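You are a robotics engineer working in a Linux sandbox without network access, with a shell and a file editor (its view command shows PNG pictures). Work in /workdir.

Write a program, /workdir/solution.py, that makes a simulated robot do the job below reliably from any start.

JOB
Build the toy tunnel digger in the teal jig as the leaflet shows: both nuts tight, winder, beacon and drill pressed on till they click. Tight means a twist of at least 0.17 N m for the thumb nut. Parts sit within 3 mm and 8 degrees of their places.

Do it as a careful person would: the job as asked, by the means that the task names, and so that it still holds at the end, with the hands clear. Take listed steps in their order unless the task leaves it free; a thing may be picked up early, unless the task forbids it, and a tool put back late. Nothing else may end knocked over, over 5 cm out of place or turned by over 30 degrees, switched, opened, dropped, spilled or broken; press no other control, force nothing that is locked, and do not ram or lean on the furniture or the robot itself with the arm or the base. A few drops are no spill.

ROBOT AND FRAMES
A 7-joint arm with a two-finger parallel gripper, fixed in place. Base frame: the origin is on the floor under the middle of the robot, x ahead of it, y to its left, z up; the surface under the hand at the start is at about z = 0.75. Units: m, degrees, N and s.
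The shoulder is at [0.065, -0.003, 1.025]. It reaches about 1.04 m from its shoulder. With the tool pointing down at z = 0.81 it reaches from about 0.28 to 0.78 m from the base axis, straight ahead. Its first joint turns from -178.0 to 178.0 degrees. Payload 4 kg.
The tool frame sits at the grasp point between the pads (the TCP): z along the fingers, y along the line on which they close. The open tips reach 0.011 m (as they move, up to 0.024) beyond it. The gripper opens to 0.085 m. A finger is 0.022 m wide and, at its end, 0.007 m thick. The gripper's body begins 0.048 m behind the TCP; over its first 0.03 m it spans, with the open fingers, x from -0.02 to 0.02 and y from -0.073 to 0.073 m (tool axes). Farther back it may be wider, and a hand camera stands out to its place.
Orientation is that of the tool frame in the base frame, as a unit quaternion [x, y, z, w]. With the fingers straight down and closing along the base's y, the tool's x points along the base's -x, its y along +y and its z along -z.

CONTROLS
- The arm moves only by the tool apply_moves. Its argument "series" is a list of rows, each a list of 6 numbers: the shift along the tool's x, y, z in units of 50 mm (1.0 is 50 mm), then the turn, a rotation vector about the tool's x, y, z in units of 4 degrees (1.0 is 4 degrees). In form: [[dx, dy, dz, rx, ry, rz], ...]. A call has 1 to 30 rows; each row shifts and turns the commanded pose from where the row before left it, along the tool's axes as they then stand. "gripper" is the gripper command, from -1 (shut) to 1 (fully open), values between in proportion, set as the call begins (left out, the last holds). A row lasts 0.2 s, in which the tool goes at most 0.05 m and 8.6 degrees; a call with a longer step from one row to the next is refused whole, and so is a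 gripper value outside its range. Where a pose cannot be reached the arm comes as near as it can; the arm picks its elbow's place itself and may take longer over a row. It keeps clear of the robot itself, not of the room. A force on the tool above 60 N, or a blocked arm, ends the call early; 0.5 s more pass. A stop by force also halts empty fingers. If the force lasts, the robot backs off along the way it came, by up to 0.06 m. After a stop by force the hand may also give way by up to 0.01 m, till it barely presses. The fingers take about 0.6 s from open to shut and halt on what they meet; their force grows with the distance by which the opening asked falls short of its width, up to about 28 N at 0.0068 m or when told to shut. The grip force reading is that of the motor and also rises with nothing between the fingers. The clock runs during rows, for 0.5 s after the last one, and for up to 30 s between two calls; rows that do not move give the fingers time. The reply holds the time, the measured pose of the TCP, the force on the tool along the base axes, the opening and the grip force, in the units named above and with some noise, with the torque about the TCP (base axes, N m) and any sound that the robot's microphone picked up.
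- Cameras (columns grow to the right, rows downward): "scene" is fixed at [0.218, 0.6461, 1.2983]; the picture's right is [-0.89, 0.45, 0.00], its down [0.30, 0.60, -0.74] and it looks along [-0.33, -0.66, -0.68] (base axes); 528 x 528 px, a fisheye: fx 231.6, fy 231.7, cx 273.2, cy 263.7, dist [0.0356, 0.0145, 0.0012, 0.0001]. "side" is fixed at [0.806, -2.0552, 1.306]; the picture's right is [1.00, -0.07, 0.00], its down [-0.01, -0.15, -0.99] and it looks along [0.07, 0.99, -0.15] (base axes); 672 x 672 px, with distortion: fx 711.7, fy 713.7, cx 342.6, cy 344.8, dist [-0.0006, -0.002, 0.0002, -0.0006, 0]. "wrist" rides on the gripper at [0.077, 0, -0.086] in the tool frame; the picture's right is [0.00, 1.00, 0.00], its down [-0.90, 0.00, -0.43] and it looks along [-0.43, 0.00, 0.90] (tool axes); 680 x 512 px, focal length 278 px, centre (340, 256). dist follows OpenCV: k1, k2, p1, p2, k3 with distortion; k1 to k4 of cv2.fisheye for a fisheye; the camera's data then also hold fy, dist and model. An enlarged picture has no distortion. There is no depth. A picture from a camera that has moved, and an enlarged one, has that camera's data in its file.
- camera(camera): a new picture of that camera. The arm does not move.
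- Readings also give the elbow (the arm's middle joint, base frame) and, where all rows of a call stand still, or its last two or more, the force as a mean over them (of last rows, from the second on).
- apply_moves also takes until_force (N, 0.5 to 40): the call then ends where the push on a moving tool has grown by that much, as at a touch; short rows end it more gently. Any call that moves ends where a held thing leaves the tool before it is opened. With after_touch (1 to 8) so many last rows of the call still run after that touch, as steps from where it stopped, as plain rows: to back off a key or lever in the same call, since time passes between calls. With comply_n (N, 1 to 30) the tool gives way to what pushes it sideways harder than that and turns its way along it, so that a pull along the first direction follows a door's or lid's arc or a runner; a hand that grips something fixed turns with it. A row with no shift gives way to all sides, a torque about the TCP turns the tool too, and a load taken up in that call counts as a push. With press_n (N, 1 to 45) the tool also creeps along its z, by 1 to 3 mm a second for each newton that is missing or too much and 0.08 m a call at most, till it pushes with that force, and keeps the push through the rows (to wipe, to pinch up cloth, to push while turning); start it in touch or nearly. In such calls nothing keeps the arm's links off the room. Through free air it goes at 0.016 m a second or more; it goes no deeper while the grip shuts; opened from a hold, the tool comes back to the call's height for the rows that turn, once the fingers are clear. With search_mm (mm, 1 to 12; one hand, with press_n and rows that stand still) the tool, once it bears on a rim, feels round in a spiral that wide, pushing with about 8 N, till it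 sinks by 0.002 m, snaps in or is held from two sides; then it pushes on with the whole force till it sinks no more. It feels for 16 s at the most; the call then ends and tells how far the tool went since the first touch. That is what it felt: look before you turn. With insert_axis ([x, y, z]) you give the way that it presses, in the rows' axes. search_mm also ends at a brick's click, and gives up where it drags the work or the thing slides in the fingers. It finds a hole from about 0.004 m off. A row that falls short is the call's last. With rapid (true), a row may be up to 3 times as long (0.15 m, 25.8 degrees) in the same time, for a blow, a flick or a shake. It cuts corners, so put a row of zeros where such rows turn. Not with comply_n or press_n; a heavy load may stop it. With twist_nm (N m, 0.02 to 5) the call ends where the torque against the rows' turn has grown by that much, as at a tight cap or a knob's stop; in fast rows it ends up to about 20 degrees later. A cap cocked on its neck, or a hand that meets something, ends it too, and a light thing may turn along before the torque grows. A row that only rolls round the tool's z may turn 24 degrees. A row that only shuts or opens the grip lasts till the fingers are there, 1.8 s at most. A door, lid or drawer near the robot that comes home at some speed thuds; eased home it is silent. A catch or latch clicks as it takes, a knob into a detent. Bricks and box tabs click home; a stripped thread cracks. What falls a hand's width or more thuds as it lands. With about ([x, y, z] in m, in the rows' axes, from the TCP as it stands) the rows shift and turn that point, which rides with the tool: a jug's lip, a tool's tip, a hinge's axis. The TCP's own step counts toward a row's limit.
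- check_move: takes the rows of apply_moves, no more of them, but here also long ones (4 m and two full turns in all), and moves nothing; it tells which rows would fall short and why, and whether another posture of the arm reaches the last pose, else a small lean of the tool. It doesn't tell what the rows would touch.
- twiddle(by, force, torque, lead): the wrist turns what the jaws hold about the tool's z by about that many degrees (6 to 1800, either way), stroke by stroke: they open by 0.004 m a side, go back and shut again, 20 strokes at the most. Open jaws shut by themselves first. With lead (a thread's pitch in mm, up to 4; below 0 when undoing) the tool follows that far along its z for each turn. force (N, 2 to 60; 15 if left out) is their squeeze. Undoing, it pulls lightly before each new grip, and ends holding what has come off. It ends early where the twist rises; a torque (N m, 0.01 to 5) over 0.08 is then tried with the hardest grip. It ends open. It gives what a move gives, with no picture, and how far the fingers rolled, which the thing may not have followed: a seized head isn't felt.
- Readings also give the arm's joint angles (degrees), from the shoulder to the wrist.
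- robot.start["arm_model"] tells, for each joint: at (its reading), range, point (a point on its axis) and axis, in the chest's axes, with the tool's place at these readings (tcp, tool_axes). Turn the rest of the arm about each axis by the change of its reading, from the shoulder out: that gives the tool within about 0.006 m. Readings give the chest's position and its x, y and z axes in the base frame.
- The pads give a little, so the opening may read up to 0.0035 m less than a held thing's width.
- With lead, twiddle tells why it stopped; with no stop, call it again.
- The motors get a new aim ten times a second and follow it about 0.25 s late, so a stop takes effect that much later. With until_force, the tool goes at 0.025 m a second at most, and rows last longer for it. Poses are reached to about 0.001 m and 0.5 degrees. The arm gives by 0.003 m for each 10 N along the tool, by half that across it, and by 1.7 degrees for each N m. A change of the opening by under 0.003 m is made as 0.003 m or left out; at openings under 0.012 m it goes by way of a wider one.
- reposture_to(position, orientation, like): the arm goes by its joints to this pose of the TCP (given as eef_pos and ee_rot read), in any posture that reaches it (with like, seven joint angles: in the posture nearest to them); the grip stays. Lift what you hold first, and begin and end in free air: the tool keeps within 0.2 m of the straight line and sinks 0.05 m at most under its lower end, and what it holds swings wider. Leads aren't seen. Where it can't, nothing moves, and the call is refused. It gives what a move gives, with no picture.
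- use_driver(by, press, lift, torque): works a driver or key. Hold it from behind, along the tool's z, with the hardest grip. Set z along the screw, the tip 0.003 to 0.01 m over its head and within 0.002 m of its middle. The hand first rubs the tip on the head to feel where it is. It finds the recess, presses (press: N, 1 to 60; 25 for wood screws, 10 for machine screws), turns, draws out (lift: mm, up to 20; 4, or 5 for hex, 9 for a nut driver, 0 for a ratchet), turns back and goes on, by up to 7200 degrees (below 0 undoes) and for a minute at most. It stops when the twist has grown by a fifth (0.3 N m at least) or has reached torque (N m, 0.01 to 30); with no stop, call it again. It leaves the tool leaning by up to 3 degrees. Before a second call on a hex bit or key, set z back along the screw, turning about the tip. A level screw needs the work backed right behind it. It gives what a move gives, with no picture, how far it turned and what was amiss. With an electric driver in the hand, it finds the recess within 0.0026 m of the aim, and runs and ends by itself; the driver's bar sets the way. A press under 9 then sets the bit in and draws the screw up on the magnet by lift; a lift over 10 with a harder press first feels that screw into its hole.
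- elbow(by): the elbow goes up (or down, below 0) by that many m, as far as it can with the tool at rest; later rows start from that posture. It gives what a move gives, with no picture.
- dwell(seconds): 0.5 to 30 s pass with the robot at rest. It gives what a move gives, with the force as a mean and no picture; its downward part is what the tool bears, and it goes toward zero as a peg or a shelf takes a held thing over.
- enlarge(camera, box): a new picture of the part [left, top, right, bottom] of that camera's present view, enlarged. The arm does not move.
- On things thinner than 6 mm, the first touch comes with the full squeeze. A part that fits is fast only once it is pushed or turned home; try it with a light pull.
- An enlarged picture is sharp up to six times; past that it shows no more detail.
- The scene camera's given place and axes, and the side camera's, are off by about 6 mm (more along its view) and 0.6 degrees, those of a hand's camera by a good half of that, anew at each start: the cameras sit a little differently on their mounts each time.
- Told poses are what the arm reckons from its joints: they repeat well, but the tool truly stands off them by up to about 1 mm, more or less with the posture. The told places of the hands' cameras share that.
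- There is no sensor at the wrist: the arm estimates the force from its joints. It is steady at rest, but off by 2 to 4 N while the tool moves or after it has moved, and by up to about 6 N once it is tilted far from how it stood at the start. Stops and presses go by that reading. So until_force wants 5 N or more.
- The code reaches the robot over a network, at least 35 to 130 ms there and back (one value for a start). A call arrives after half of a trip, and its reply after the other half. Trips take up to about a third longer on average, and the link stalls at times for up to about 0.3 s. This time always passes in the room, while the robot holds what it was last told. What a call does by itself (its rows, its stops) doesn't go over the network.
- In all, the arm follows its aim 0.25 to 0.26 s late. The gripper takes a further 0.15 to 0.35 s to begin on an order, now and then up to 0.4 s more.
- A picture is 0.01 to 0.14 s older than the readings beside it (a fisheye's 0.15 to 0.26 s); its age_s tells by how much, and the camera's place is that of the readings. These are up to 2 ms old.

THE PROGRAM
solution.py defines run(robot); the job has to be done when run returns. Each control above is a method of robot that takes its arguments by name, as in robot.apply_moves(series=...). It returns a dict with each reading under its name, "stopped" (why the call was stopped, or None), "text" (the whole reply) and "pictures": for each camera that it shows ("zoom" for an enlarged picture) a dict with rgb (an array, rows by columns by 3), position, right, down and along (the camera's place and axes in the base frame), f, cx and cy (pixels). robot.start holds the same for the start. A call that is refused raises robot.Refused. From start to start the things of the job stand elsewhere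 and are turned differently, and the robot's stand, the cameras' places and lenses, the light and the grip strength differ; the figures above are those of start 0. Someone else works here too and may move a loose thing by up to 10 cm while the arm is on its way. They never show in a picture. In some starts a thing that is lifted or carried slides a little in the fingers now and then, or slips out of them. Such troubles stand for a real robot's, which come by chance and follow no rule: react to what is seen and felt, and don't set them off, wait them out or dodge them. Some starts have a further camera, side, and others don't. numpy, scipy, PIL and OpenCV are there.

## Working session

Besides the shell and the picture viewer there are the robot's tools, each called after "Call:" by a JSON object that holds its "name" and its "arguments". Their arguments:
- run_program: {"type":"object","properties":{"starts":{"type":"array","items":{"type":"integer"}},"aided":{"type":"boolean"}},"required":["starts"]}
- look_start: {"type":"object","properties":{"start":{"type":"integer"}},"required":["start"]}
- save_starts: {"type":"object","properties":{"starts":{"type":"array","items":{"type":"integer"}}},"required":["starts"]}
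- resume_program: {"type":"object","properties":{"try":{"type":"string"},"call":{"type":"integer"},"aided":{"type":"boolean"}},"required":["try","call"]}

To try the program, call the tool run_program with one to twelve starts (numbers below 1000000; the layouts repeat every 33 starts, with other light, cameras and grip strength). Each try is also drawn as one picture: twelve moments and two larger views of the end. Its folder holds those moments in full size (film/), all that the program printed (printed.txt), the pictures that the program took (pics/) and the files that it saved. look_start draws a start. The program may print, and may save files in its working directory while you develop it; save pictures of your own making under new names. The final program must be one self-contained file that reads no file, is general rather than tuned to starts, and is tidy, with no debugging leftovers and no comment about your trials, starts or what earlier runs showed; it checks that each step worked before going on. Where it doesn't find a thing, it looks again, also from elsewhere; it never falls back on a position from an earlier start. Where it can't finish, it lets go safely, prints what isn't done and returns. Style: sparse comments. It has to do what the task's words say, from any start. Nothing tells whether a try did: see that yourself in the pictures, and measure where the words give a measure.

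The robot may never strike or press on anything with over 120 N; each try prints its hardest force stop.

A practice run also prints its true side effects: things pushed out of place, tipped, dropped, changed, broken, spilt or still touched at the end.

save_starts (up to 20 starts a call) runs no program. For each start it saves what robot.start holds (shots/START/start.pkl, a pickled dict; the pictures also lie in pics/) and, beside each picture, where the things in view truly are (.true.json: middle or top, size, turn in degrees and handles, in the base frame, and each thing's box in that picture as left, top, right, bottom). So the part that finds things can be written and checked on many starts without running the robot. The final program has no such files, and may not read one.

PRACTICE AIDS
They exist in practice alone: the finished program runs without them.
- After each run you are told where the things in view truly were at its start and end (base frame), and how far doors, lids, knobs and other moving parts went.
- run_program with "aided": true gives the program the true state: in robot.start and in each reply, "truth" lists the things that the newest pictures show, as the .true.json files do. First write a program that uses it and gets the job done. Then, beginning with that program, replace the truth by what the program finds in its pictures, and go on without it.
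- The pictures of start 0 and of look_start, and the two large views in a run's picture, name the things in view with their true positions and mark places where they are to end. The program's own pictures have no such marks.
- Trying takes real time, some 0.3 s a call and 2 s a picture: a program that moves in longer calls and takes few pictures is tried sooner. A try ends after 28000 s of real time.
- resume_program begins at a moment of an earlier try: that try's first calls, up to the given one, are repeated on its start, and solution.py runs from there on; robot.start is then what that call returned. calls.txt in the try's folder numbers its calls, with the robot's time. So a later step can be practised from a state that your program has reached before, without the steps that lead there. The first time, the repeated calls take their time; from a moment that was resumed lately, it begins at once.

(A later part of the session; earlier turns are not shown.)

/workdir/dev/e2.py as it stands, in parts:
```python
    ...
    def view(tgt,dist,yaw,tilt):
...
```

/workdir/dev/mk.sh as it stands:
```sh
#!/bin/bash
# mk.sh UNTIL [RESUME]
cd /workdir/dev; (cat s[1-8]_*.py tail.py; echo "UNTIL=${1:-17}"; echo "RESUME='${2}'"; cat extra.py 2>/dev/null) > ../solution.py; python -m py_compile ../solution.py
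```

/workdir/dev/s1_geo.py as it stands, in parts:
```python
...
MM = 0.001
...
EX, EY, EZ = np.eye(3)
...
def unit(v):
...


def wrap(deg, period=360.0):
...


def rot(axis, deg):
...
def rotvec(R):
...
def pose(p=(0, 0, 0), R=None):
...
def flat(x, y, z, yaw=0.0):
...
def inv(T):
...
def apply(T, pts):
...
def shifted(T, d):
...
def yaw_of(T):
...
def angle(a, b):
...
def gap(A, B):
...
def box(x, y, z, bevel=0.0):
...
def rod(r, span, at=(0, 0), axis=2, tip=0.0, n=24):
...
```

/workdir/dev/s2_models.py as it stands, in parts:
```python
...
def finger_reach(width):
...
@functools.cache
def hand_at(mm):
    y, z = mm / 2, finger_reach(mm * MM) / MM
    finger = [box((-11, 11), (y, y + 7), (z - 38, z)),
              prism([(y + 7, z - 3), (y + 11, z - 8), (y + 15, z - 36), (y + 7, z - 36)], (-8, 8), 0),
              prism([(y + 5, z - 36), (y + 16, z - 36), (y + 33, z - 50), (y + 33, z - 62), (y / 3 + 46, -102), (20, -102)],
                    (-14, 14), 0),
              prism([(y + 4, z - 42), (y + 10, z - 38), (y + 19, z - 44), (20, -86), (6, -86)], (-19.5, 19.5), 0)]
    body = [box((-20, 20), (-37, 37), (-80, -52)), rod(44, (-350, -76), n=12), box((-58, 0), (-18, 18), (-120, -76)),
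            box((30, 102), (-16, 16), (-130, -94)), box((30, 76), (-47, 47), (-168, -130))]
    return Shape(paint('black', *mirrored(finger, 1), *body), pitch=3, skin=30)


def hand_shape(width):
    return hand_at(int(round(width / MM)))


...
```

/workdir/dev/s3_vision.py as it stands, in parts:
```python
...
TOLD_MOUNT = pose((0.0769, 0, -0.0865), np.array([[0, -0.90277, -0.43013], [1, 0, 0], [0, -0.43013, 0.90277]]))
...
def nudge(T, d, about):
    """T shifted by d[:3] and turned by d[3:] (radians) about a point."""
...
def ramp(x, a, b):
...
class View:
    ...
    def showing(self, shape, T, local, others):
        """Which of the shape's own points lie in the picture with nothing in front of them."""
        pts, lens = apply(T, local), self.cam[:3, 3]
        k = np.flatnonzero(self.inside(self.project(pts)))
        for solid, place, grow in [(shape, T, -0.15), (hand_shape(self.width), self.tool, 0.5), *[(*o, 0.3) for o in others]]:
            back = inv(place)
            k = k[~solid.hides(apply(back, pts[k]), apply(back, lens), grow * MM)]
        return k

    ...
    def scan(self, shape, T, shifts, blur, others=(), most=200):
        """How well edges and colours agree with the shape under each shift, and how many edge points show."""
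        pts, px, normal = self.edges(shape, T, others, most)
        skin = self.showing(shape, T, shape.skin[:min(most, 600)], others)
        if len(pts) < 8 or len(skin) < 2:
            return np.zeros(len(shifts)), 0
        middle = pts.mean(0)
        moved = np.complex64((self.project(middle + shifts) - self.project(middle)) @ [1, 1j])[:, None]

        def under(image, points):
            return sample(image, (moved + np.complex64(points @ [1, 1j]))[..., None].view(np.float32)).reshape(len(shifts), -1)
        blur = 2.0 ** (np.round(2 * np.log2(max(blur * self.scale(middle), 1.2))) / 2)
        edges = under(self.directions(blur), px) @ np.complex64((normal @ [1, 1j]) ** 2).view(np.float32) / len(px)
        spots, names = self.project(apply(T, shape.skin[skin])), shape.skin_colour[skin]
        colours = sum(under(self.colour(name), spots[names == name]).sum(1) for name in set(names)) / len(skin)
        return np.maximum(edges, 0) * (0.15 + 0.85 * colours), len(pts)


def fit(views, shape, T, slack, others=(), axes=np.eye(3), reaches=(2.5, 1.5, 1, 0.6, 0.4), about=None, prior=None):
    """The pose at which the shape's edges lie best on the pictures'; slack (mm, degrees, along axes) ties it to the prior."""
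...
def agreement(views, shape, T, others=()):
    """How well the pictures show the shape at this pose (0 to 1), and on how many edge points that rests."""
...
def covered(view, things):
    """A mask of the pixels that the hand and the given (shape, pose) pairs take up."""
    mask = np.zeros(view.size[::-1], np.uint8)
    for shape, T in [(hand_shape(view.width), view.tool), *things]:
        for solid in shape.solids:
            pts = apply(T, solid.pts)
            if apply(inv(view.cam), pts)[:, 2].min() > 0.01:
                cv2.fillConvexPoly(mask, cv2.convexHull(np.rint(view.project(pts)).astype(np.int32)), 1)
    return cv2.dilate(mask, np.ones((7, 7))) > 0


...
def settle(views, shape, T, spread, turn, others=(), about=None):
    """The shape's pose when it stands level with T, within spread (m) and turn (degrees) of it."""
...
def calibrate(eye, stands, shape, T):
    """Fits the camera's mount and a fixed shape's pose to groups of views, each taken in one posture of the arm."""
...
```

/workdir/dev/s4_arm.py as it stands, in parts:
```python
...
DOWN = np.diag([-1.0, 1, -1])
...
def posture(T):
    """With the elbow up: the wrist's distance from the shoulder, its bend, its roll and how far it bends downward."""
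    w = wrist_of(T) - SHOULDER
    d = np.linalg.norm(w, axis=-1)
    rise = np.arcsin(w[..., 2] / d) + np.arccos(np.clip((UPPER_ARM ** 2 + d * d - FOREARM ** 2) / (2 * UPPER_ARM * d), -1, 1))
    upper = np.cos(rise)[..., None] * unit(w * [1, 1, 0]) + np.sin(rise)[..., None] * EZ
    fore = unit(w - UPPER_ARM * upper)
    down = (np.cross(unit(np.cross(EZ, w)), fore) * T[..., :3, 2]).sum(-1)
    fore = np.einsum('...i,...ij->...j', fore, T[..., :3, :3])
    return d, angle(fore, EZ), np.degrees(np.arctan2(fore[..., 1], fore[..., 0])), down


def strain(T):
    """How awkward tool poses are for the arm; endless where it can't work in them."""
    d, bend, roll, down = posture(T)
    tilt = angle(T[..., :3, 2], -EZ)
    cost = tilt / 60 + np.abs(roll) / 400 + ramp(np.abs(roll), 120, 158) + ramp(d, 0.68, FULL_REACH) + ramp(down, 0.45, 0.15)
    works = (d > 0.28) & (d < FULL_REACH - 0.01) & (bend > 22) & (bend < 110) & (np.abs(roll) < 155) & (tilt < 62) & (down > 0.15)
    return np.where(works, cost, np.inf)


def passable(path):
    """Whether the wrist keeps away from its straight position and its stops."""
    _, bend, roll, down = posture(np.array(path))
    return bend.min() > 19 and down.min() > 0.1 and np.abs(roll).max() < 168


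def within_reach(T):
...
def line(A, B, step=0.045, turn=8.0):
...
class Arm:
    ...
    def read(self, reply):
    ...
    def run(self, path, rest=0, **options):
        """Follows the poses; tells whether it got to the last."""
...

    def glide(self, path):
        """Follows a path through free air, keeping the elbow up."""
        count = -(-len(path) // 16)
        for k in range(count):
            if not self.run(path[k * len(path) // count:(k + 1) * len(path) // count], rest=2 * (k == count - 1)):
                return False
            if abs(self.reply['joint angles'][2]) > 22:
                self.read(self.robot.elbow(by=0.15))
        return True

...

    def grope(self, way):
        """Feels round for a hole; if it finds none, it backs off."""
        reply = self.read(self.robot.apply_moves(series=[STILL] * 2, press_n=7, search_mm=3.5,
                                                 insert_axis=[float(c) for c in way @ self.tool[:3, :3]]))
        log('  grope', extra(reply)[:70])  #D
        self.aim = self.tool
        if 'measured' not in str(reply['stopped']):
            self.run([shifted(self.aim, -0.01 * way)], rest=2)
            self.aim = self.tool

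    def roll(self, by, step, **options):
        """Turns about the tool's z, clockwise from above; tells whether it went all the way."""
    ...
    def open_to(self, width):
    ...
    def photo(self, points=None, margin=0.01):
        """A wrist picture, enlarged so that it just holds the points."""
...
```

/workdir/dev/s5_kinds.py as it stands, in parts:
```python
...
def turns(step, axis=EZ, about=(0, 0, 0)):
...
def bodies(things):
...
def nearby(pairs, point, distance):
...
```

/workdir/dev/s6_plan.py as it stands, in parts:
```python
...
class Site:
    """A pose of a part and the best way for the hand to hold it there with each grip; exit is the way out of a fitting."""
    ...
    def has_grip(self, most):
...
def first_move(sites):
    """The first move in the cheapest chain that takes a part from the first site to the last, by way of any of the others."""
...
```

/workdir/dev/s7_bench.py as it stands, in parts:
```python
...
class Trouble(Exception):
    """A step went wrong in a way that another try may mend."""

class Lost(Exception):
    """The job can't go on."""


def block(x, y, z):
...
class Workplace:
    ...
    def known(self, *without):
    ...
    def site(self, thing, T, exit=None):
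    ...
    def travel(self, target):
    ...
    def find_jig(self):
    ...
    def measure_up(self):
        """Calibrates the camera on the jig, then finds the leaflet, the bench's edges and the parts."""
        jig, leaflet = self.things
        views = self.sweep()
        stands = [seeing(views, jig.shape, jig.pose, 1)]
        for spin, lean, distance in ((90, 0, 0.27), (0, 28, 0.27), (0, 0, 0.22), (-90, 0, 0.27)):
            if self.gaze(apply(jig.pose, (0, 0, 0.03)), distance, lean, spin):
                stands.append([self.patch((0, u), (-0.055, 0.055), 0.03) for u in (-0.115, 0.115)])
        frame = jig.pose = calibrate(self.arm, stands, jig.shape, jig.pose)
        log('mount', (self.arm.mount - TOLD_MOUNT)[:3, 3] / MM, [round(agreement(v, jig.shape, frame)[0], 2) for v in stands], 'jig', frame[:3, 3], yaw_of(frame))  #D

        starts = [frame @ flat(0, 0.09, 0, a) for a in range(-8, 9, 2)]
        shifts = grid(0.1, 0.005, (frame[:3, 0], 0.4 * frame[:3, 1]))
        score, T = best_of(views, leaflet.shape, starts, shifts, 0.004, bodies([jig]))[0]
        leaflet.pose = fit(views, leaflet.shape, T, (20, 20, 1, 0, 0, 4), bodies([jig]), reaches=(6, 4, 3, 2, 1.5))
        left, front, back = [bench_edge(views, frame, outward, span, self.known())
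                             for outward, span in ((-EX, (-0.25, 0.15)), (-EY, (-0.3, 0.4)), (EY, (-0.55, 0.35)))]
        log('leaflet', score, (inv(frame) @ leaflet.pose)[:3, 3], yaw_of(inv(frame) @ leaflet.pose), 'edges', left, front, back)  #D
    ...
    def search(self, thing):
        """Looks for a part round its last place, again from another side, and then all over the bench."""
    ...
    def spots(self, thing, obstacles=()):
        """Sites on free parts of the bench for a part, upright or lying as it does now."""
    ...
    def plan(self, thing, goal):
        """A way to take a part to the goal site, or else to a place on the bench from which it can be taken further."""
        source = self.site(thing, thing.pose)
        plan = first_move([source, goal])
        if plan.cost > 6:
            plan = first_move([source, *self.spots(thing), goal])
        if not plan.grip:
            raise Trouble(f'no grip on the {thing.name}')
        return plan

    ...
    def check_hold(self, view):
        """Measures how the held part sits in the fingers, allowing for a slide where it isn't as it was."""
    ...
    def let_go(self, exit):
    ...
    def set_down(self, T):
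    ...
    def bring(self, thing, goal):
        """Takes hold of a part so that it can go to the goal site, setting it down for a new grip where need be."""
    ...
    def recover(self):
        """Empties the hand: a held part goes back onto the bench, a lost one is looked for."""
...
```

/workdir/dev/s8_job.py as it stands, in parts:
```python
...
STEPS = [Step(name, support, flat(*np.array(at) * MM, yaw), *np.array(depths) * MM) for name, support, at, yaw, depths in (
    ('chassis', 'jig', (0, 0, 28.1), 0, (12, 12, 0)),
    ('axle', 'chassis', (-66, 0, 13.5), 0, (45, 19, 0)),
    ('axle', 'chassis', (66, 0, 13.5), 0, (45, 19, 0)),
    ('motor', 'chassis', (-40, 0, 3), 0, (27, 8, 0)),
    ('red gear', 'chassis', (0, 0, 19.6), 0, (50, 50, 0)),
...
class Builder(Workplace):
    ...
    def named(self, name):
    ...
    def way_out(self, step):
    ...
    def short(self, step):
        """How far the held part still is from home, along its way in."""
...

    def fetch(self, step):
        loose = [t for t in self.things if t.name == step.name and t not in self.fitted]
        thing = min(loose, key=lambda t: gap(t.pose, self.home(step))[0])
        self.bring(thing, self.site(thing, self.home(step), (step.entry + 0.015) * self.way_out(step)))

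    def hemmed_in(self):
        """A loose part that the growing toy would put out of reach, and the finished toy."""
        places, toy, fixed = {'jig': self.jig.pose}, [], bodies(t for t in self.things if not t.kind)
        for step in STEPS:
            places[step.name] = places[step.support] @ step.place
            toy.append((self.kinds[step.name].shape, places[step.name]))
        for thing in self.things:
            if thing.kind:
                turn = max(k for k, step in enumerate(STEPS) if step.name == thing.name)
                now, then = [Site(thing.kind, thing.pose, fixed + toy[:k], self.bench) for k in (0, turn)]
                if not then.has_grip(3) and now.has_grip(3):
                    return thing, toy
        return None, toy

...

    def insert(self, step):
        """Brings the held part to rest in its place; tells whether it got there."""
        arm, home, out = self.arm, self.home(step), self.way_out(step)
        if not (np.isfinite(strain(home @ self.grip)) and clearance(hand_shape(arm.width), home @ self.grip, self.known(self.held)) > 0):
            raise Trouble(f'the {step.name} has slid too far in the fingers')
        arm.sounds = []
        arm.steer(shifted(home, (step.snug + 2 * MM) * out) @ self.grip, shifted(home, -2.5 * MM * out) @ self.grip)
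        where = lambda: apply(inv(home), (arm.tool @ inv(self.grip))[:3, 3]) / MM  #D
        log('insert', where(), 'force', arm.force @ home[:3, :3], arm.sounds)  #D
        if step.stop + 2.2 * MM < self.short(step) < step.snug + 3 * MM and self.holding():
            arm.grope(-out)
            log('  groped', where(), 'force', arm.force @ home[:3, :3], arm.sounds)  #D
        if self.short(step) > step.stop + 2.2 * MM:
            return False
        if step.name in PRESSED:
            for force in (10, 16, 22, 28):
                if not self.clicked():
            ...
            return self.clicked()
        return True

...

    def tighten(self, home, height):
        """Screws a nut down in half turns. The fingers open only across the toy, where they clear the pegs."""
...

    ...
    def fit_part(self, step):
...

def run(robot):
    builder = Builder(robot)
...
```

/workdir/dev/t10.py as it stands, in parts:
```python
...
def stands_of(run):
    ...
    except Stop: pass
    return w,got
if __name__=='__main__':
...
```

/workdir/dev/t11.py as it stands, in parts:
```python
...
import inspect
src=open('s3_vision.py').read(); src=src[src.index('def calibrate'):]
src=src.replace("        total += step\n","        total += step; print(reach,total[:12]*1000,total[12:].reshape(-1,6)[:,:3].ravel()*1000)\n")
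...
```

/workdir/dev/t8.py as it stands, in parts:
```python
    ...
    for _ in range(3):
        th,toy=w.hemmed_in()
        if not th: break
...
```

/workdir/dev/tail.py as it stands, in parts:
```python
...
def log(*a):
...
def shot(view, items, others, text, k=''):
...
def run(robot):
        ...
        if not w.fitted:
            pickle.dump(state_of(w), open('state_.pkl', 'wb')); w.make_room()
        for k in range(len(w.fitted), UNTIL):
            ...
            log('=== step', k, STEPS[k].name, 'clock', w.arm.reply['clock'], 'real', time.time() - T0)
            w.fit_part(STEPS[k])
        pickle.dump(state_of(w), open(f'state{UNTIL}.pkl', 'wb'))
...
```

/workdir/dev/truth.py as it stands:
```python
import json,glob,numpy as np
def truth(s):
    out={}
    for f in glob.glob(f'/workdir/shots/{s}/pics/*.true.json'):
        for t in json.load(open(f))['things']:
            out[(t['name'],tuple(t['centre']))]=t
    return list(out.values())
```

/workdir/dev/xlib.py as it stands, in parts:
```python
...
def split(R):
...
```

```bash
cd /workdir/runs/020_start3 && grep -n -A40 "step 8" log.txt | cut -c1-190 | grep -v '^[0-9]*-  ' | head -40; tail -12 replies.txt | python -c "
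import sys,re
for l in sys.stdin:
    g=lambda k:re.search(k+r\"': (\[.*?\]|[^,]*)\",l).group(1)
    print(l.split(' {')[0],l[l.index('{'):l.index('}')+1],g('eef_pos'),g('wrist_force'),g('gripper_width'),g('joint angles'),g('stopped')[:30])"
```

```text
112:233 === step 8 nut clock 427.10 real 550.05
113-233 plan nut 2.84 0.00 0.165 0.679 True tilt 0.00 roll -65.86
114-237 inspect nut 0.686 153 moved (-2.00 0.1 0.00) 5.09e-09
115-245 hold 0.611 (-1.40 -0.2 -0.00) (0.094 -0.39 0.079) slid 0.736 (0.00 -0.4 -2.30) (-0.449 -0.269 0.127) w 23.70
116-245 SLID
117-245 support chassis 0.00 0 (-0.414 -0.195 -0.00) -0.00546 tilt 0.256 roll 73.50 d 0.688
118-247 hold 0.682 (-0.056 -0.169 0.002) (-0.336 0.109 0.165) slid 0.692 (-0.264 -0.167 0.286) (-0.319 0.155 0.306) w 23.70
119-247 support chassis 0.498 119 (0.12 -0.028 0.00) -0.226 tilt 0.362 roll 72.15 d 0.643
120-251 insert (-0.4 0.3 7.60) force (-0.2 -1.60 0.9) ()
121-255 placed nut 0.862 153 (0.005 -0.04 0.019) 9.92e-11 free 0.871 (-0.355 -0.06 0.731) (-0.176 0.09 -0.00)
122-332 stroke 12 8.93 h 0.175 at (-0.3 -0.3 32.50) w 23.70 F (-0.9 -0.2 0.5) stopped in row 2: the torque grew by the amount as
123-338 stroke 13 18.11 h 0.125 at (0.7 -0.8 33.10) w 23.70 F (-0.2 -1.40 -0.2) stopped in row 3: the torque grew by the amount as
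124-344 stroke 14 25.33 h 0.0545 at (-1.30 -0.00 32.50) w 24.40 F (0.1 -0.8 0.6) stopped in row 3: the torque grew by the amount as
125-347 placed nut 0.872 120 (0.1 -1.10 0.00) -8.41e-10 free 0.873 (-0.225 -0.98 0.858) (-0.386 0.012 0.00)
126-347 === step 9 nut clock 627.30 real 858.86
127-347 plan nut 3.24 0.00 0.0167 1.22 True tilt 0.00 roll -6.69
128-350 inspect nut 0.624 153 moved (-1.60 0.00 0.00) 4.03e-09
129-357 hold 0.717 (0.351 0.889 -0.003) (-0.461 0.142 -0.084) slid 0.716 (0.6 1.10 -0.4) (0.096 0.145 -0.362) w 24.80
130-357 support chassis 0.00 0 (-0.089 -0.148 -0.00) 0.00403 tilt 0.256 roll -23.48 d 0.715
131-359 hold 0.639 (-0.164 0.011 0.003) (0.161 0.189 -0.114) slid 0.643 (-0.306 0.056 0.2) (0.326 0.217 -0.27) w 24.80
132-359 support chassis 0.00 29 (0.208 0.591 -0.00) -0.00335 tilt 0.668 roll -24.89 d 0.671
133-363 insert (-0.2 -0.2 13.30) force (1.70 -1.10 1.70) ()
134-364   grope stopped in row 2: it sank and bears again, or is held from two sides; 
135-364   groped (-0.6 -3.40 6.30) force (0.7 0.4 1.50) ()
136-368 placed nut 0.0998 150 (-0.256 -0.538 0.00) -1.09e-10 free 0.24 (-0.9 -2.70 -0.9) (-5.50 -0.2 0.00)
137-445 stroke 12 7.75 h 0.178 at (-0.9 -1.50 32.90) w 23.90 F (-1.90 -2.00 1.20) stopped in row 2: the torque grew by the amount as
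138-450 TROUBLE the nut is not between the fingers
139-450 Traceback (most recent call last):
439 apply_moves {'series': 13, 'twist_nm': 0.25} [0.3056, 0.6478, 0.8663] [-0.9, 0.5, -0.4] 0.0237 [78.5, 66.0, 40.0, 33.1, -36.3, 87.4, -102.5] None
440 apply_moves {'series': 1, 'gripper': -0.2941176470588236} [0.3063, 0.6469, 0.8663] [-0.2, -1.3, 0.7] 0.03 [78.5, 65.9, 40.0, 33.3, -36.1, 87.3, -102.5] None
441 apply_moves {'series': 1} [0.3066, 0.6463, 0.8752] [0.0, -1.0, 0.0] 0.03 [78.2, 65.5, 39.9, 32.5, -35.9, 88.3, -102.7] None
442 apply_moves {'series': 13} [0.3056, 0.6463, 0.874] [-0.5, -0.5, -0.7] 0.03 [61.8, 66.7, -34.3, 30.5, 31.3, 87.1, 57.1] None
443 apply_moves {'series': 2} [0.3065, 0.6459, 0.8663] [0.0, -2.3, 0.8] 0.03 [61.4, 66.8, -34.2, 31.9, 31.2, 85.8, 56.7] None
444 apply_moves {'series': 1, 'gripper': -1.0} [0.3064, 0.6464, 0.8663] [0.3, -1.0, 0.8] 0.0237 [61.4, 66.8, -34.2, 31.9, 31.1, 85.7, 56.7] None
445 apply_moves {'series': 13, 'twist_nm': 0.25} [0.3047, 0.6465, 0.8661] [-1.9, -2.0, 1.2] 0.0239 [62.8, 66.5, -28.7, 30.8, 26.1, 86.0, 50.6] 'stopped in row 2: the torque 
446 apply_moves {'series': 1, 'gripper': -0.2941176470588236} [0.3071, 0.6469, 0.8661] [0.3, -0.7, -0.6] 0.03 [62.4, 66.6, -29.0, 30.7, 25.9, 85.8, 51.5] None
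447 apply_moves {'series': 1} [0.307, 0.6463, 0.874] [0.0, -0.5, -0.3] 0.03 [62.5, 66.3, -29.0, 29.9, 25.8, 86.9, 51.8] None
448 apply_moves {'series': 1} [0.3068, 0.6466, 0.8738] [-1.0, -1.1, -0.7] 0.03 [62.4, 66.5, -29.9, 29.8, 26.6, 87.0, 59.4] None
449 apply_moves {'series': 2} [0.3087, 0.6476, 0.8703] [-0.6, -2.7, 5.4] 0.0304 [62.7, 67.1, -29.5, 28.9, 26.8, 87.4, 59.5] None
450 apply_moves {'series': 1, 'gripper': -1.0} [0.3083, 0.6485, 0.8718] [-0.7, -1.6, 8.9] 0.0 [62.6, 66.7, -29.6, 29.6, 26.8, 86.8, 59.2] None
```

```bash
cd /workdir/dev && mkdir -p bak && cp s*.py bak/ && python - <<'EOF'
import re
def sub(f,a,b,n=1):
    s=open(f).read(); assert s.count(a)>=1,(f,a); open(f,'w').write(s.replace(a,b) if n==0 else s.replace(a,b,n))
# hand without camera for sight lines
sub('s2_models.py',"def hand_at(mm):","def hand_at(mm, camera):")
sub('s2_models.py',"""    body = [box((-20, 20), (-37, 37), (-80, -52)), rod(44, (-350, -76), n=12), box((-58, 0), (-18, 18), (-120, -76)),
            box((30, 102), (-16, 16), (-130, -94)), box((30, 76), (-47, 47), (-168, -130))]
""","""    body = [box((-20, 20), (-37, 37), (-80, -52)), rod(44, (-350, -76), n=12), box((-58, 0), (-18, 18), (-120, -76))]
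    if camera:
        body += [box((30, 102), (-16, 16), (-130, -94)), box((30, 76), (-47, 47), (-168, -130))]
""")
sub('s2_models.py',"""def hand_shape(width):
    return hand_at(int(round(width / MM)))""","""def hand_shape(width, camera=True):
    return hand_at(int(round(width / MM)), camera)""")
sub('s3_vision.py',"(hand_shape(self.width), self.tool, 0.5)","(hand_shape(self.width, False), self.tool, 0.5)")
sub('s3_vision.py',"(hand_shape(view.width), view.tool)","(hand_shape(view.width, False), view.tool)")
sub('s3_vision.py',"if len(pts) < 8 or len(skin) < 2:","if len(pts) < 8:")
sub('s3_vision.py',"for name in set(names)) / len(skin)\n        return np.maximum(edges, 0) * (0.15 + 0.85 * colours), len(pts)",
 "for name in set(names))\n        return np.maximum(edges, 0) * (0.15 + 0.85 * (colours + 0.7) / (len(skin) + 1)), len(pts)")
# wrist twist
sub('s4_arm.py',"its bend, its roll and how far it bends downward.","its bend, its roll and how far the bend is from downward.")
sub('s4_arm.py',"""    down = (np.cross(unit(np.cross(EZ, w)), fore) * T[..., :3, 2]).sum(-1)
""","""    side = unit(np.cross(EZ, w))
    twist = np.degrees(np.arctan2(*[(way * T[..., :3, 2]).sum(-1) for way in (side, np.cross(side, fore))]))
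""")
sub('s4_arm.py',"np.degrees(np.arctan2(fore[..., 1], fore[..., 0])), down","np.degrees(np.arctan2(fore[..., 1], fore[..., 0])), np.abs(twist)")
sub('s4_arm.py',"    d, bend, roll, down = posture(T)","    d, bend, roll, twist = posture(T)")
sub('s4_arm.py'," + ramp(down, 0.45, 0.15)\n","\n    cost += ramp(twist, 45, 97) + ramp(bend, 35, 22)\n")
sub('s4_arm.py',"& (down > 0.15)","& (twist < 97)")
sub('s4_arm.py',"_, bend, roll, down = posture","_, bend, roll, twist = posture")
sub('s4_arm.py',"down.min() > 0.1","twist.max() < 105")
# aim trimming
s=open('s4_arm.py').read()
a=s.index("    def glide("); b=s.index("    def grope(")
s=s[:a]+'''    def trim(self):
        """At rest in free air, draws the tracked aim toward the tool: after a stop the two can differ."""
        d, a = gap(self.aim, self.tool)
        shift = (self.tool - self.aim)[:3, 3] * (0.6 if d < 1.5 * MM else 1)
        turn = np.radians(rotvec(self.tool[:3, :3] @ self.aim[:3, :3].T)) * (0.5 if a < 1 else 1)
        self.aim = nudge(self.aim, np.r_[shift, turn], self.aim[:3, 3])

    def glide(self, path):
        """Follows a path through free air, keeping the elbow up."""
        count = -(-len(path) // 16)
        for k in range(count):
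            if not self.run(path[k * len(path) // count:(k + 1) * len(path) // count], rest=2 * (k == count - 1)):
                return False
            if abs(self.reply['joint angles'][2]) > 22:
                self.read(self.robot.elbow(by=0.15))
        self.trim()
        return True

    def feel(self, end, step=0.002, force=6.0):
        """Moves straight on till something resists; tells whether nothing did."""
        return self.run(line(self.aim, end, step), rest=1, until_force=force)

    def steer(self, via, end, step=0.002):
        """Feels its way through via to end, taking out on the way what the arm is off by."""
        for goal in (shifted(via, 2.5 * MM * unit(via[:3, 3] - end[:3, 3])), via):
            if not self.feel(goal, 0.005):
                return False
            self.trim()
        return self.run(line(via, end, step), rest=1, until_force=6)

'''+s[b:]
open('s4_arm.py','w').write(s)
EOF
python t10.py 7 0 16 | cut -c1-100
```

```text
7 [ 1.66 -0.26 -0.98] [-0.13 -0.2   0.33] [429.68 512.9  748.77] -45.22141889671794
   roll 0 tilt 10 agree 0.32 own 0.55 [ 0.22 -1.32 -0.  ] -0.01
   roll 93 tilt 0 agree 0.01 own 0.01 [ 1.66 -0.17 -0.  ] 0.31
   roll 0 tilt 0 agree 0.26 own 0.32 [-0.03 -0.77 -0.  ] 0.52
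   roll -93 tilt 0 agree 0.02 own 0.07 [2.32 1.81 0.  ] 0.1
0 [ 3.95  2.44 -4.57] [-0.39 -0.19 -0.22] [399.42 555.27 749.95] -44.90159073595441
   roll 0 tilt 10 agree 0.74 own 0.75 [-0.25 -0.14 -0.  ] 0.01
   roll 93 tilt 0 agree 0.70 own 0.75 [-0.49 -0.18 -0.  ] -0.0
   roll 0 tilt 0 agree 0.73 own 0.85 [-0.19 -0.28  0.  ] 0.01
   roll -93 tilt 0 agree 0.60 own 0.81 [-0.15 -0.54 -0.  ] -0.02
16 [-2.66  1.54 -3.79] [ 0.    0.11 -0.57] [726.08  60.65 750.57] -89.31729439035017
   roll 0 tilt 10 agree 0.74 own 0.79 [ 0.47 -0.35 -0.  ] 0.05
   roll 94 tilt 8 agree 0.55 own 0.77 [ 0.02 -0.52 -0.  ] -0.02
   roll 0 tilt 0 agree 0.64 own 0.86 [-0.04 -0.38 -0.  ] 0.02
   roll -93 tilt 8 agree 0.77 own 0.82 [-0.   -0.23  0.  ] -0.04
```

```bash
cd /workdir/dev && sed -i 's/^    return w,got/    for v in sum(got["stands"],[]): v.__class__=View\n    return w,got/' t10.py && python t10.py 7 0 | cut -c1-100
```

```text
7 [ 8.75 -0.2  -9.06] [-0.01  0.47 -0.11] [435.32 520.5  749.48] -44.77372071586779
   roll 0 tilt 10 agree 0.78 own 0.80 [ 0.32 -0.19 -0.  ] -0.0
   roll 93 tilt 0 agree 0.44 own 0.76 [ 1.17 -0.61 -0.  ] -0.04
   roll 0 tilt 0 agree 0.32 own 0.86 [ 0.37 -0.99  0.  ] 0.01
   roll -93 tilt 0 agree 0.82 own 0.84 [0.19 0.01 0.  ] 0.02
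0 [ 3.95  2.44 -4.57] [-0.39 -0.19 -0.22] [399.42 555.27 749.95] -44.90159073595441
   roll 0 tilt 10 agree 0.74 own 0.75 [-0.25 -0.14 -0.  ] 0.01
   roll 93 tilt 0 agree 0.70 own 0.75 [-0.49 -0.18 -0.  ] -0.0
   roll 0 tilt 0 agree 0.73 own 0.84 [-0.19 -0.28  0.  ] 0.01
   roll -93 tilt 0 agree 0.60 own 0.80 [-0.15 -0.54 -0.  ] -0.02
```

```bash
cd /workdir/dev && sed -i 's/T=calibrate(w.arm,g\[.stands.\],w.jig.shape,g\[.T.\])/&; T=calibrate(w.arm,g["stands"],w.jig.shape,T)/' t10.py && python t10.py 7 0 3 | cut -c1-100
```

```text
7 [  9.17  -0.12 -10.02] [-0.02  0.52 -0.36] [435.95 520.26 750.32] -44.5255719779647
   roll 0 tilt 10 agree 0.77 own 0.80 [ 0.17  0.15 -0.  ] -0.01
   roll 93 tilt 0 agree 0.52 own 0.77 [-0.18 -0.63 -0.  ] -0.04
   roll 0 tilt 0 agree 0.50 own 0.86 [-0.04 -0.58  0.  ] 0.01
   roll -93 tilt 0 agree 0.60 own 0.84 [ 0.28 -0.51  0.  ] 0.02
0 [ 3.97  2.34 -4.77] [-0.39 -0.19 -0.34] [399.43 555.27 750.15] -44.78187482456045
   roll 0 tilt 10 agree 0.73 own 0.75 [-0.17 -0.2  -0.  ] 0.01
   roll 93 tilt 0 agree 0.69 own 0.75 [-0.51 -0.18 -0.  ] -0.0
   roll 0 tilt 0 agree 0.75 own 0.84 [-0.21 -0.26  0.  ] 0.01
   roll -93 tilt 0 agree 0.60 own 0.80 [-0.14 -0.53 -0.  ] -0.02
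3 [-0.44  2.92 -3.45] [0.18 0.23 0.23] [364.1  589.65 749.82] -44.687724020599774
   roll 0 tilt 10 agree 0.70 own 0.72 [ 0.1  -0.19 -0.  ] 0.04
   roll 93 tilt 0 agree 0.65 own 0.69 [-0.19 -0.14 -0.  ] -0.05
   roll 0 tilt 0 agree 0.72 own 0.76 [-0.02 -0.19  0.  ] 0.0
   roll -93 tilt 0 agree 0.73 own 0.74 [ 0.15 -0.11 -0.  ] 0.02
```

```bash
cd /workdir/dev && python - <<'EOF'
def sub(f,a,b,n=1):
    s=open(f).read(); assert s.count(a)>=1,(f,a); open(f,'w').write(s.replace(a,b,n))
sub('s7_bench.py',"        frame = jig.pose = calibrate(self.arm, stands, jig.shape, jig.pose)\n","        for _ in range(2):\n            frame = jig.pose = calibrate(self.arm, stands, jig.shape, jig.pose)\n")
sub('s7_bench.py',"(self.arm.mount - TOLD_MOUNT)[:3, 3] / MM, ","(self.arm.mount - TOLD_MOUNT)[:3, 3] / MM, rotvec(self.arm.mount[:3, :3] @ TOLD_MOUNT[:3, :3].T), ")
sub('s7_bench.py','''class Lost(Exception):''','''class Blocked(Trouble):
    """The hand can't get at a part."""

    def __init__(self, thing):
        super().__init__(f'no grip on the {thing.name}')
        self.thing = thing


class Lost(Exception):''')
sub('s7_bench.py',"raise Trouble(f'no grip on the {thing.name}')","raise Blocked(thing)")
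s=open('s8_job.py').read()
a=s.index("    def hemmed_in("); b=s.index("    def insert(")
s=s[:a]+'''    def finished_toy(self):
        places, toy = {'jig': self.jig.pose}, []
        for step in STEPS:
            places[step.name] = places[step.support] @ step.place
            toy.append((self.kinds[step.name].shape, places[step.name]))
        return toy

    def hemmed_in(self):
        """A loose part that the growing toy would put out of reach."""
        toy, fixed = self.finished_toy(), bodies(t for t in self.things if not t.kind)
        turn = {t: max(k for k, step in enumerate(STEPS) if step.name == t.name) for t in self.loose()}
        for thing, last in turn.items():
            later = bodies(t for t in turn if t is not thing and turn[t] >= last)
            if not Site(thing.kind, thing.pose, fixed + toy[:last] + later, self.bench).has_grip(3):
                if self.site(thing, thing.pose).has_grip(3):
                    return thing

    def put_aside(self, thing, obstacles=()):
        source = self.site(thing, thing.pose)
        goals = self.spots(thing, [*self.finished_toy(), *obstacles])
        if goals:
            goal = min(goals, key=lambda site: first_move([source, site]).cost)
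            self.bring(thing, goal)
            self.set_down(goal.pose)

    def make_room(self):
        while thing := self.hemmed_in():
            log('HEMMED', thing.name)  #D
            before = thing.pose
            self.put_aside(thing)
            if thing.pose is before:
                return

    def unblock(self, thing):
        """Looks again at a part that the hand can't get at, and moves a loose neighbour that is in the way."""
        self.search(thing)
        for other in sorted(self.loose(), key=lambda t: gap(t.pose, thing.pose)[0])[:6]:
            if Site(thing.kind, thing.pose, self.known(thing, other) + self.walls, self.bench).has_grip(4):
                if other is not thing:
                    log('UNBLOCK', other.name)  #D
                    self.put_aside(other, [(block((-0.06, 0.06), (-0.06, 0.06), (0, 0.05)), flat(*thing.pose[:3, 3]))])
                return

    def close_up(self, shape, *poses):
        """A picture of a part on or over the toy. It also tells where the toy now stands, for that has play in the jig."""
        view = self.arm.photo(np.vstack([apply(T, shape.corners) for T in poses]), max(0.015, 0.045 - shape.radius))
        body = next(t for name in ('shell', 'chassis', 'jig') for t in [self.jig, *self.fitted] if t.name == name)
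        others, middle = nearby(self.known(body), poses[0][:3, 3], 0.2), poses[0][:3, 3]
        fits = [fit([view], body.shape, body.pose, (1.2, 1.2, 0, 0, 0, 0.7), others, about=middle),
                settle([view], body.shape, body.pose, 6 * MM, 3, others, middle)]
        (near, count), (far, _) = [agreement([view], body.shape, T, others) for T in fits]
        move = fits[far > 1.12 * near] @ inv(body.pose)
        log('toy', body.name, near, far, count, (apply(move, middle) - middle) @ body.pose[:3, :3] / MM, yaw_of(move))  #D
        if max(near, far) > 0.2 and count > 40:
            for thing in self.fitted or [self.jig]:
                thing.pose = move @ thing.pose
        return view

    def take_aim(self, step):
        """Over the part's place, measures the part in the fingers and what it goes onto."""
        arm, thing, support = self.arm, self.held, self.named(step.support)

        def hover():
            return shifted(self.home(step), (step.entry + 0.015) * self.way_out(step)) @ self.grip
        for aside in (0, 0.05):
            self.travel(within_reach(shifted(hover(), -aside * self.jig.pose[:3, 1])))
            thing.pose = arm.tool @ inv(self.grip)
            view = self.close_up(thing.shape, self.home(step), thing.pose)
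            self.check_hold(view)
            middle = self.home(step)[:3, 3]
            others = nearby(self.known(support), middle, 0.2)
            T = fit([view], support.shape, support.pose, (0.8, 0.8, 0, 0, 0, 0.3), others, about=middle, reaches=(1.5, 1, 0.6, 0.4))
            score, count = agreement([view], support.shape, T, others)
            log('support', support.name, score, count, apply(inv(self.home(step)), (T @ step.place)[:3, 3]) / MM, yaw_of(inv(support.pose) @ T), 'tilt', angle(arm.tool[:3, 2], -EZ), 'posture', np.round(posture(arm.tool), 2))  #D
            shot(view, [(support.shape, T), (thing.shape, thing.pose)], [o for o in others if o[0] is not thing.shape], 'over ' + thing.name)  #D
            if score * count > 4:
                support.pose = T
                break
        if np.any(np.greater(gap(arm.aim, within_reach(hover())), (0.008, 3))):
            self.travel(within_reach(hover()))

'''+s[b:]
a=s.index("    def tighten("); b=s.index("def run(robot)")
s=s[:a]+'''    def tighten(self, step, nut):
        """Screws a nut down in half turns. The fingers open only across the toy, where they clear the pegs."""
        arm, height, stiff, first = self.arm, step.stop, 0, None
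        for stroke in range(36):
            if first is None:
                self.verify(step, nut, height)
                centre = np.r_[nut.pose[:2, 3], self.home(step)[2, 3] + 9 * MM + finger_reach(0.0248)]
                first = max([pose(centre, self.home(step)[:3, :3] @ rot(EZ, a) @ DOWN) for a in (0, 180)], key=lambda T: posture(T)[2])
                arm.open_to(0.036)
                self.travel(shifted(first, (height + 0.02) * EZ))
            arm.trim()
            arm.run([shifted(first, (height + z) * EZ) for z in (0.006, 0.003, 0)])
            astride = arm.tool[2, 3] - first[2, 3] < height + 2 * MM
            if astride:
                arm.open_to(0)
            if not astride or arm.width < 0.02:
                log('MISSED NUT', stroke, arm.width)  #D
                arm.open_to(0.036)
                arm.run([shifted(arm.aim, 0.035 * EZ)], rest=2)
                first = None
                continue
            free = arm.roll(180, 14, twist_nm=0.25)
            turned = wrap(yaw_of(first) - yaw_of(arm.aim) - 90) + 90
            height = max(height - turned / 360 * MM, 0)
            free or log('stroke', stroke, turned, 'h', height / MM, 'at', apply(inv(first), arm.tool[:3, 3]) / MM, 'w', arm.width / MM, 'F', arm.force, arm.reply['torque'], arm.sounds)  #D
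            stiff = stiff + 1 if not free and turned < 45 else 0
            tight = stiff >= (3 if height < MM else 6)
            arm.open_to(0.036)
            arm.run([shifted(arm.aim, (0.035 if tight else 0.009) * EZ)], rest=2 * tight)
            if tight:
                return
            arm.roll(-turned, 14)
        raise Lost('a nut does not get tight')

    def verify(self, step, thing, height=0.0):
        """Looks at a part on the toy; tells whether it sits in its place."""
        shape = thing.shape
        thing.pose = shifted(self.home(step), height * EZ)
        view = self.close_up(shape, thing.pose)
        home, turn = shifted(self.home(step), height * EZ), min(thing.kind.period / 2, 8)
        others = nearby(self.known(thing), home[:3, 3], 0.2)
        fits = [fit([view], shape, home, (1.5, 1.5, 0.1, 0, 0, turn / 4), others), settle([view], shape, home, 3 * MM, turn, others)]
        (near, count), (far, _) = [agreement([view], shape, T, others) for T in fits]
        thing.pose = fits[far > 1.12 * near]
        free = fit([view], shape, thing.pose, (2, 2, 3, 4, 4, 2 if thing.kind.period else 0), others)  #D
        log('placed', thing.name, near, far, count, apply(inv(home), thing.pose[:3, 3]) / MM, yaw_of(inv(home) @ thing.pose), 'free', agreement([view], thing.shape, free, others)[0], apply(inv(home), free[:3, 3]) / MM, rotvec((inv(home) @ free)[:3, :3]))  #D
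        shot(view, [(thing.shape, thing.pose)], others, 'placed ' + thing.name)  #D
        return max(near, far) > 0.25 and gap(home, thing.pose)[0] < 2.8 * MM

    def install(self, step):
        self.fetch(step)
        arm, thing, out = self.arm, self.held, self.way_out(step)
        for _ in range(4):
            self.take_aim(step)
            if self.insert(step):
                break
            arm.feel(shifted(arm.aim, (step.entry + 0.012 - self.short(step)) * out), 0.005, 20)
        else:
            raise Trouble(f'the {step.name} does not go in')
        self.let_go(0.04 * EZ)
        if step.name == 'nut':
            self.tighten(step, thing)
        if not self.verify(step, thing):
            log('NOT SEATED')  #D
        self.fitted.append(thing)

    def persist(self, action, *args):
        """Tries an action till it works, putting right in between what went wrong."""
        reason = None
        for _ in range(8):
            try:
                self.recover()
                if isinstance(reason, Blocked):
                    self.unblock(reason.thing)
                return action(*args)
            except Trouble as trouble:
                log('TROUBLE', trouble)  #D
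                reason = trouble
        raise Lost(reason)


def run(robot):
    builder = Builder(robot)
    builder.find_jig()
    builder.measure_up()
    builder.persist(builder.make_room)
    for step in STEPS:
        builder.persist(builder.install, step)
'''
s=s.replace('''    def fetch(self, step):
        loose = [t for t in self.things if t.name == step.name and t not in self.fitted]
        thing = min(loose, key=lambda t: gap(t.pose, self.home(step))[0])
''','''    def loose(self):
        return [t for t in self.things if t.kind and t not in self.fitted]

    def fetch(self, step):
        thing = min([t for t in self.loose() if t.name == step.name], key=lambda t: gap(t.pose, self.home(step))[0])
''')
open('s8_job.py','w').write(s)
sub('tail.py',"w.make_room()","w.persist(w.make_room)")
sub('tail.py',"w.fit_part(STEPS[k])","w.persist(w.install, STEPS[k])")
sub('t8.py',"th,toy=w.hemmed_in()","th,toy=w.hemmed_in(),w.finished_toy()")
EOF
(python t8.py 3 9 26 7 10 0 2 4 6 8 12 14 16 18 20 22 > t8_even.txt 2>&1 &) ; python t8.py 1 5 11 13 15 17 19 21 23 24 25 27 28 29 30 31 32 > t8_odd.txt 2>&1; sleep 20; cat t8_even.txt t8_odd.txt | cut -c1-110
```

```text
3 L187 r0.66 y-45 t11 chassis[7.6, 3.0] pipe[8.8, 3.3]
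9 hemmed nut 2.9 [-0.   -0.11]
9 L186 r0.65 y-45 t6 seat[8.0, 4.1]
26 L201 r0.54 y-45 t13 nut['FAIL']
7 hemmed pipe 2.7 [ 0.08 -0.11]
7 L202 r0.65 y-45 t8
10 L213 r0.62 y-45 t11 cab[10.4, 2.8]
0 L191 r0.65 y-45 t5 chassis[10.2, 2.9]
2 L206 r0.58 y-45 t5
4 L246 r0.60 y-90 t8 chassis[5.8] seat[12.0, 4.1] pipe[5.6]
6 L177 r0.58 y-45 t5 seat[7.7, 4.1]
8 L203 r0.60 y-45 t5
12 L189 r0.64 y-45 t5 chassis[8.9, 3.1]
14 L184 r0.55 y-45 t5 shell[9.6, 2.2]
16 L231 r0.68 y-90 t3 chassis[6.0] seat[7.5]
18 L224 r0.68 y-45 t5 chassis[9.5, 3.1] shell[6.6, 2.5]
20 L207 r0.52 y-90 t6
22 L191 r0.66 y-45 t5 chassis[10.3, 3.1] shell[8.7, 2.4]
1 L212 r0.66 y-45 t7 chassis[8.9, 3.3] shell[5.7]
5 L201 r0.59 y-45 t5
11 L216 r0.60 y-45 t6 shell[6.3]
13 L208 r0.54 y-45 t6 seat[5.6]
15 L192 r0.65 y-45 t6 seat[10.6, 4.1]
17 L204 r0.61 y-45 t5 red gear[5.6]
19 L202 r0.63 y-45 t7 chassis[6.5] seat[8.2, 4.1]
21 L232 r0.68 y-45 t9 chassis[6.0] shell[8.7, 2.7]
23 L207 r0.59 y-45 t5
24 L206 r0.62 y-45 t6
25 L203 r0.64 y-90 t5
27 L184 r0.56 y-45 t8 seat[8.6, 4.1]
28 L200 r0.61 y-45 t4
29 L211 r0.68 y-135 t5 chassis[6.0]
30 L196 r0.60 y-45 t5
31 L197 r0.58 y-45 t7 shell[6.7] cab[7.3]
32 L200 r0.55 y-45 t8
```

```bash
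cd /workdir/dev && ./mk.sh 17 && rm -rf ../runs/019_* && df -h /workdir | tail -1
```

```text
/dev/vda        252G  3.2G   78G   4% /
```

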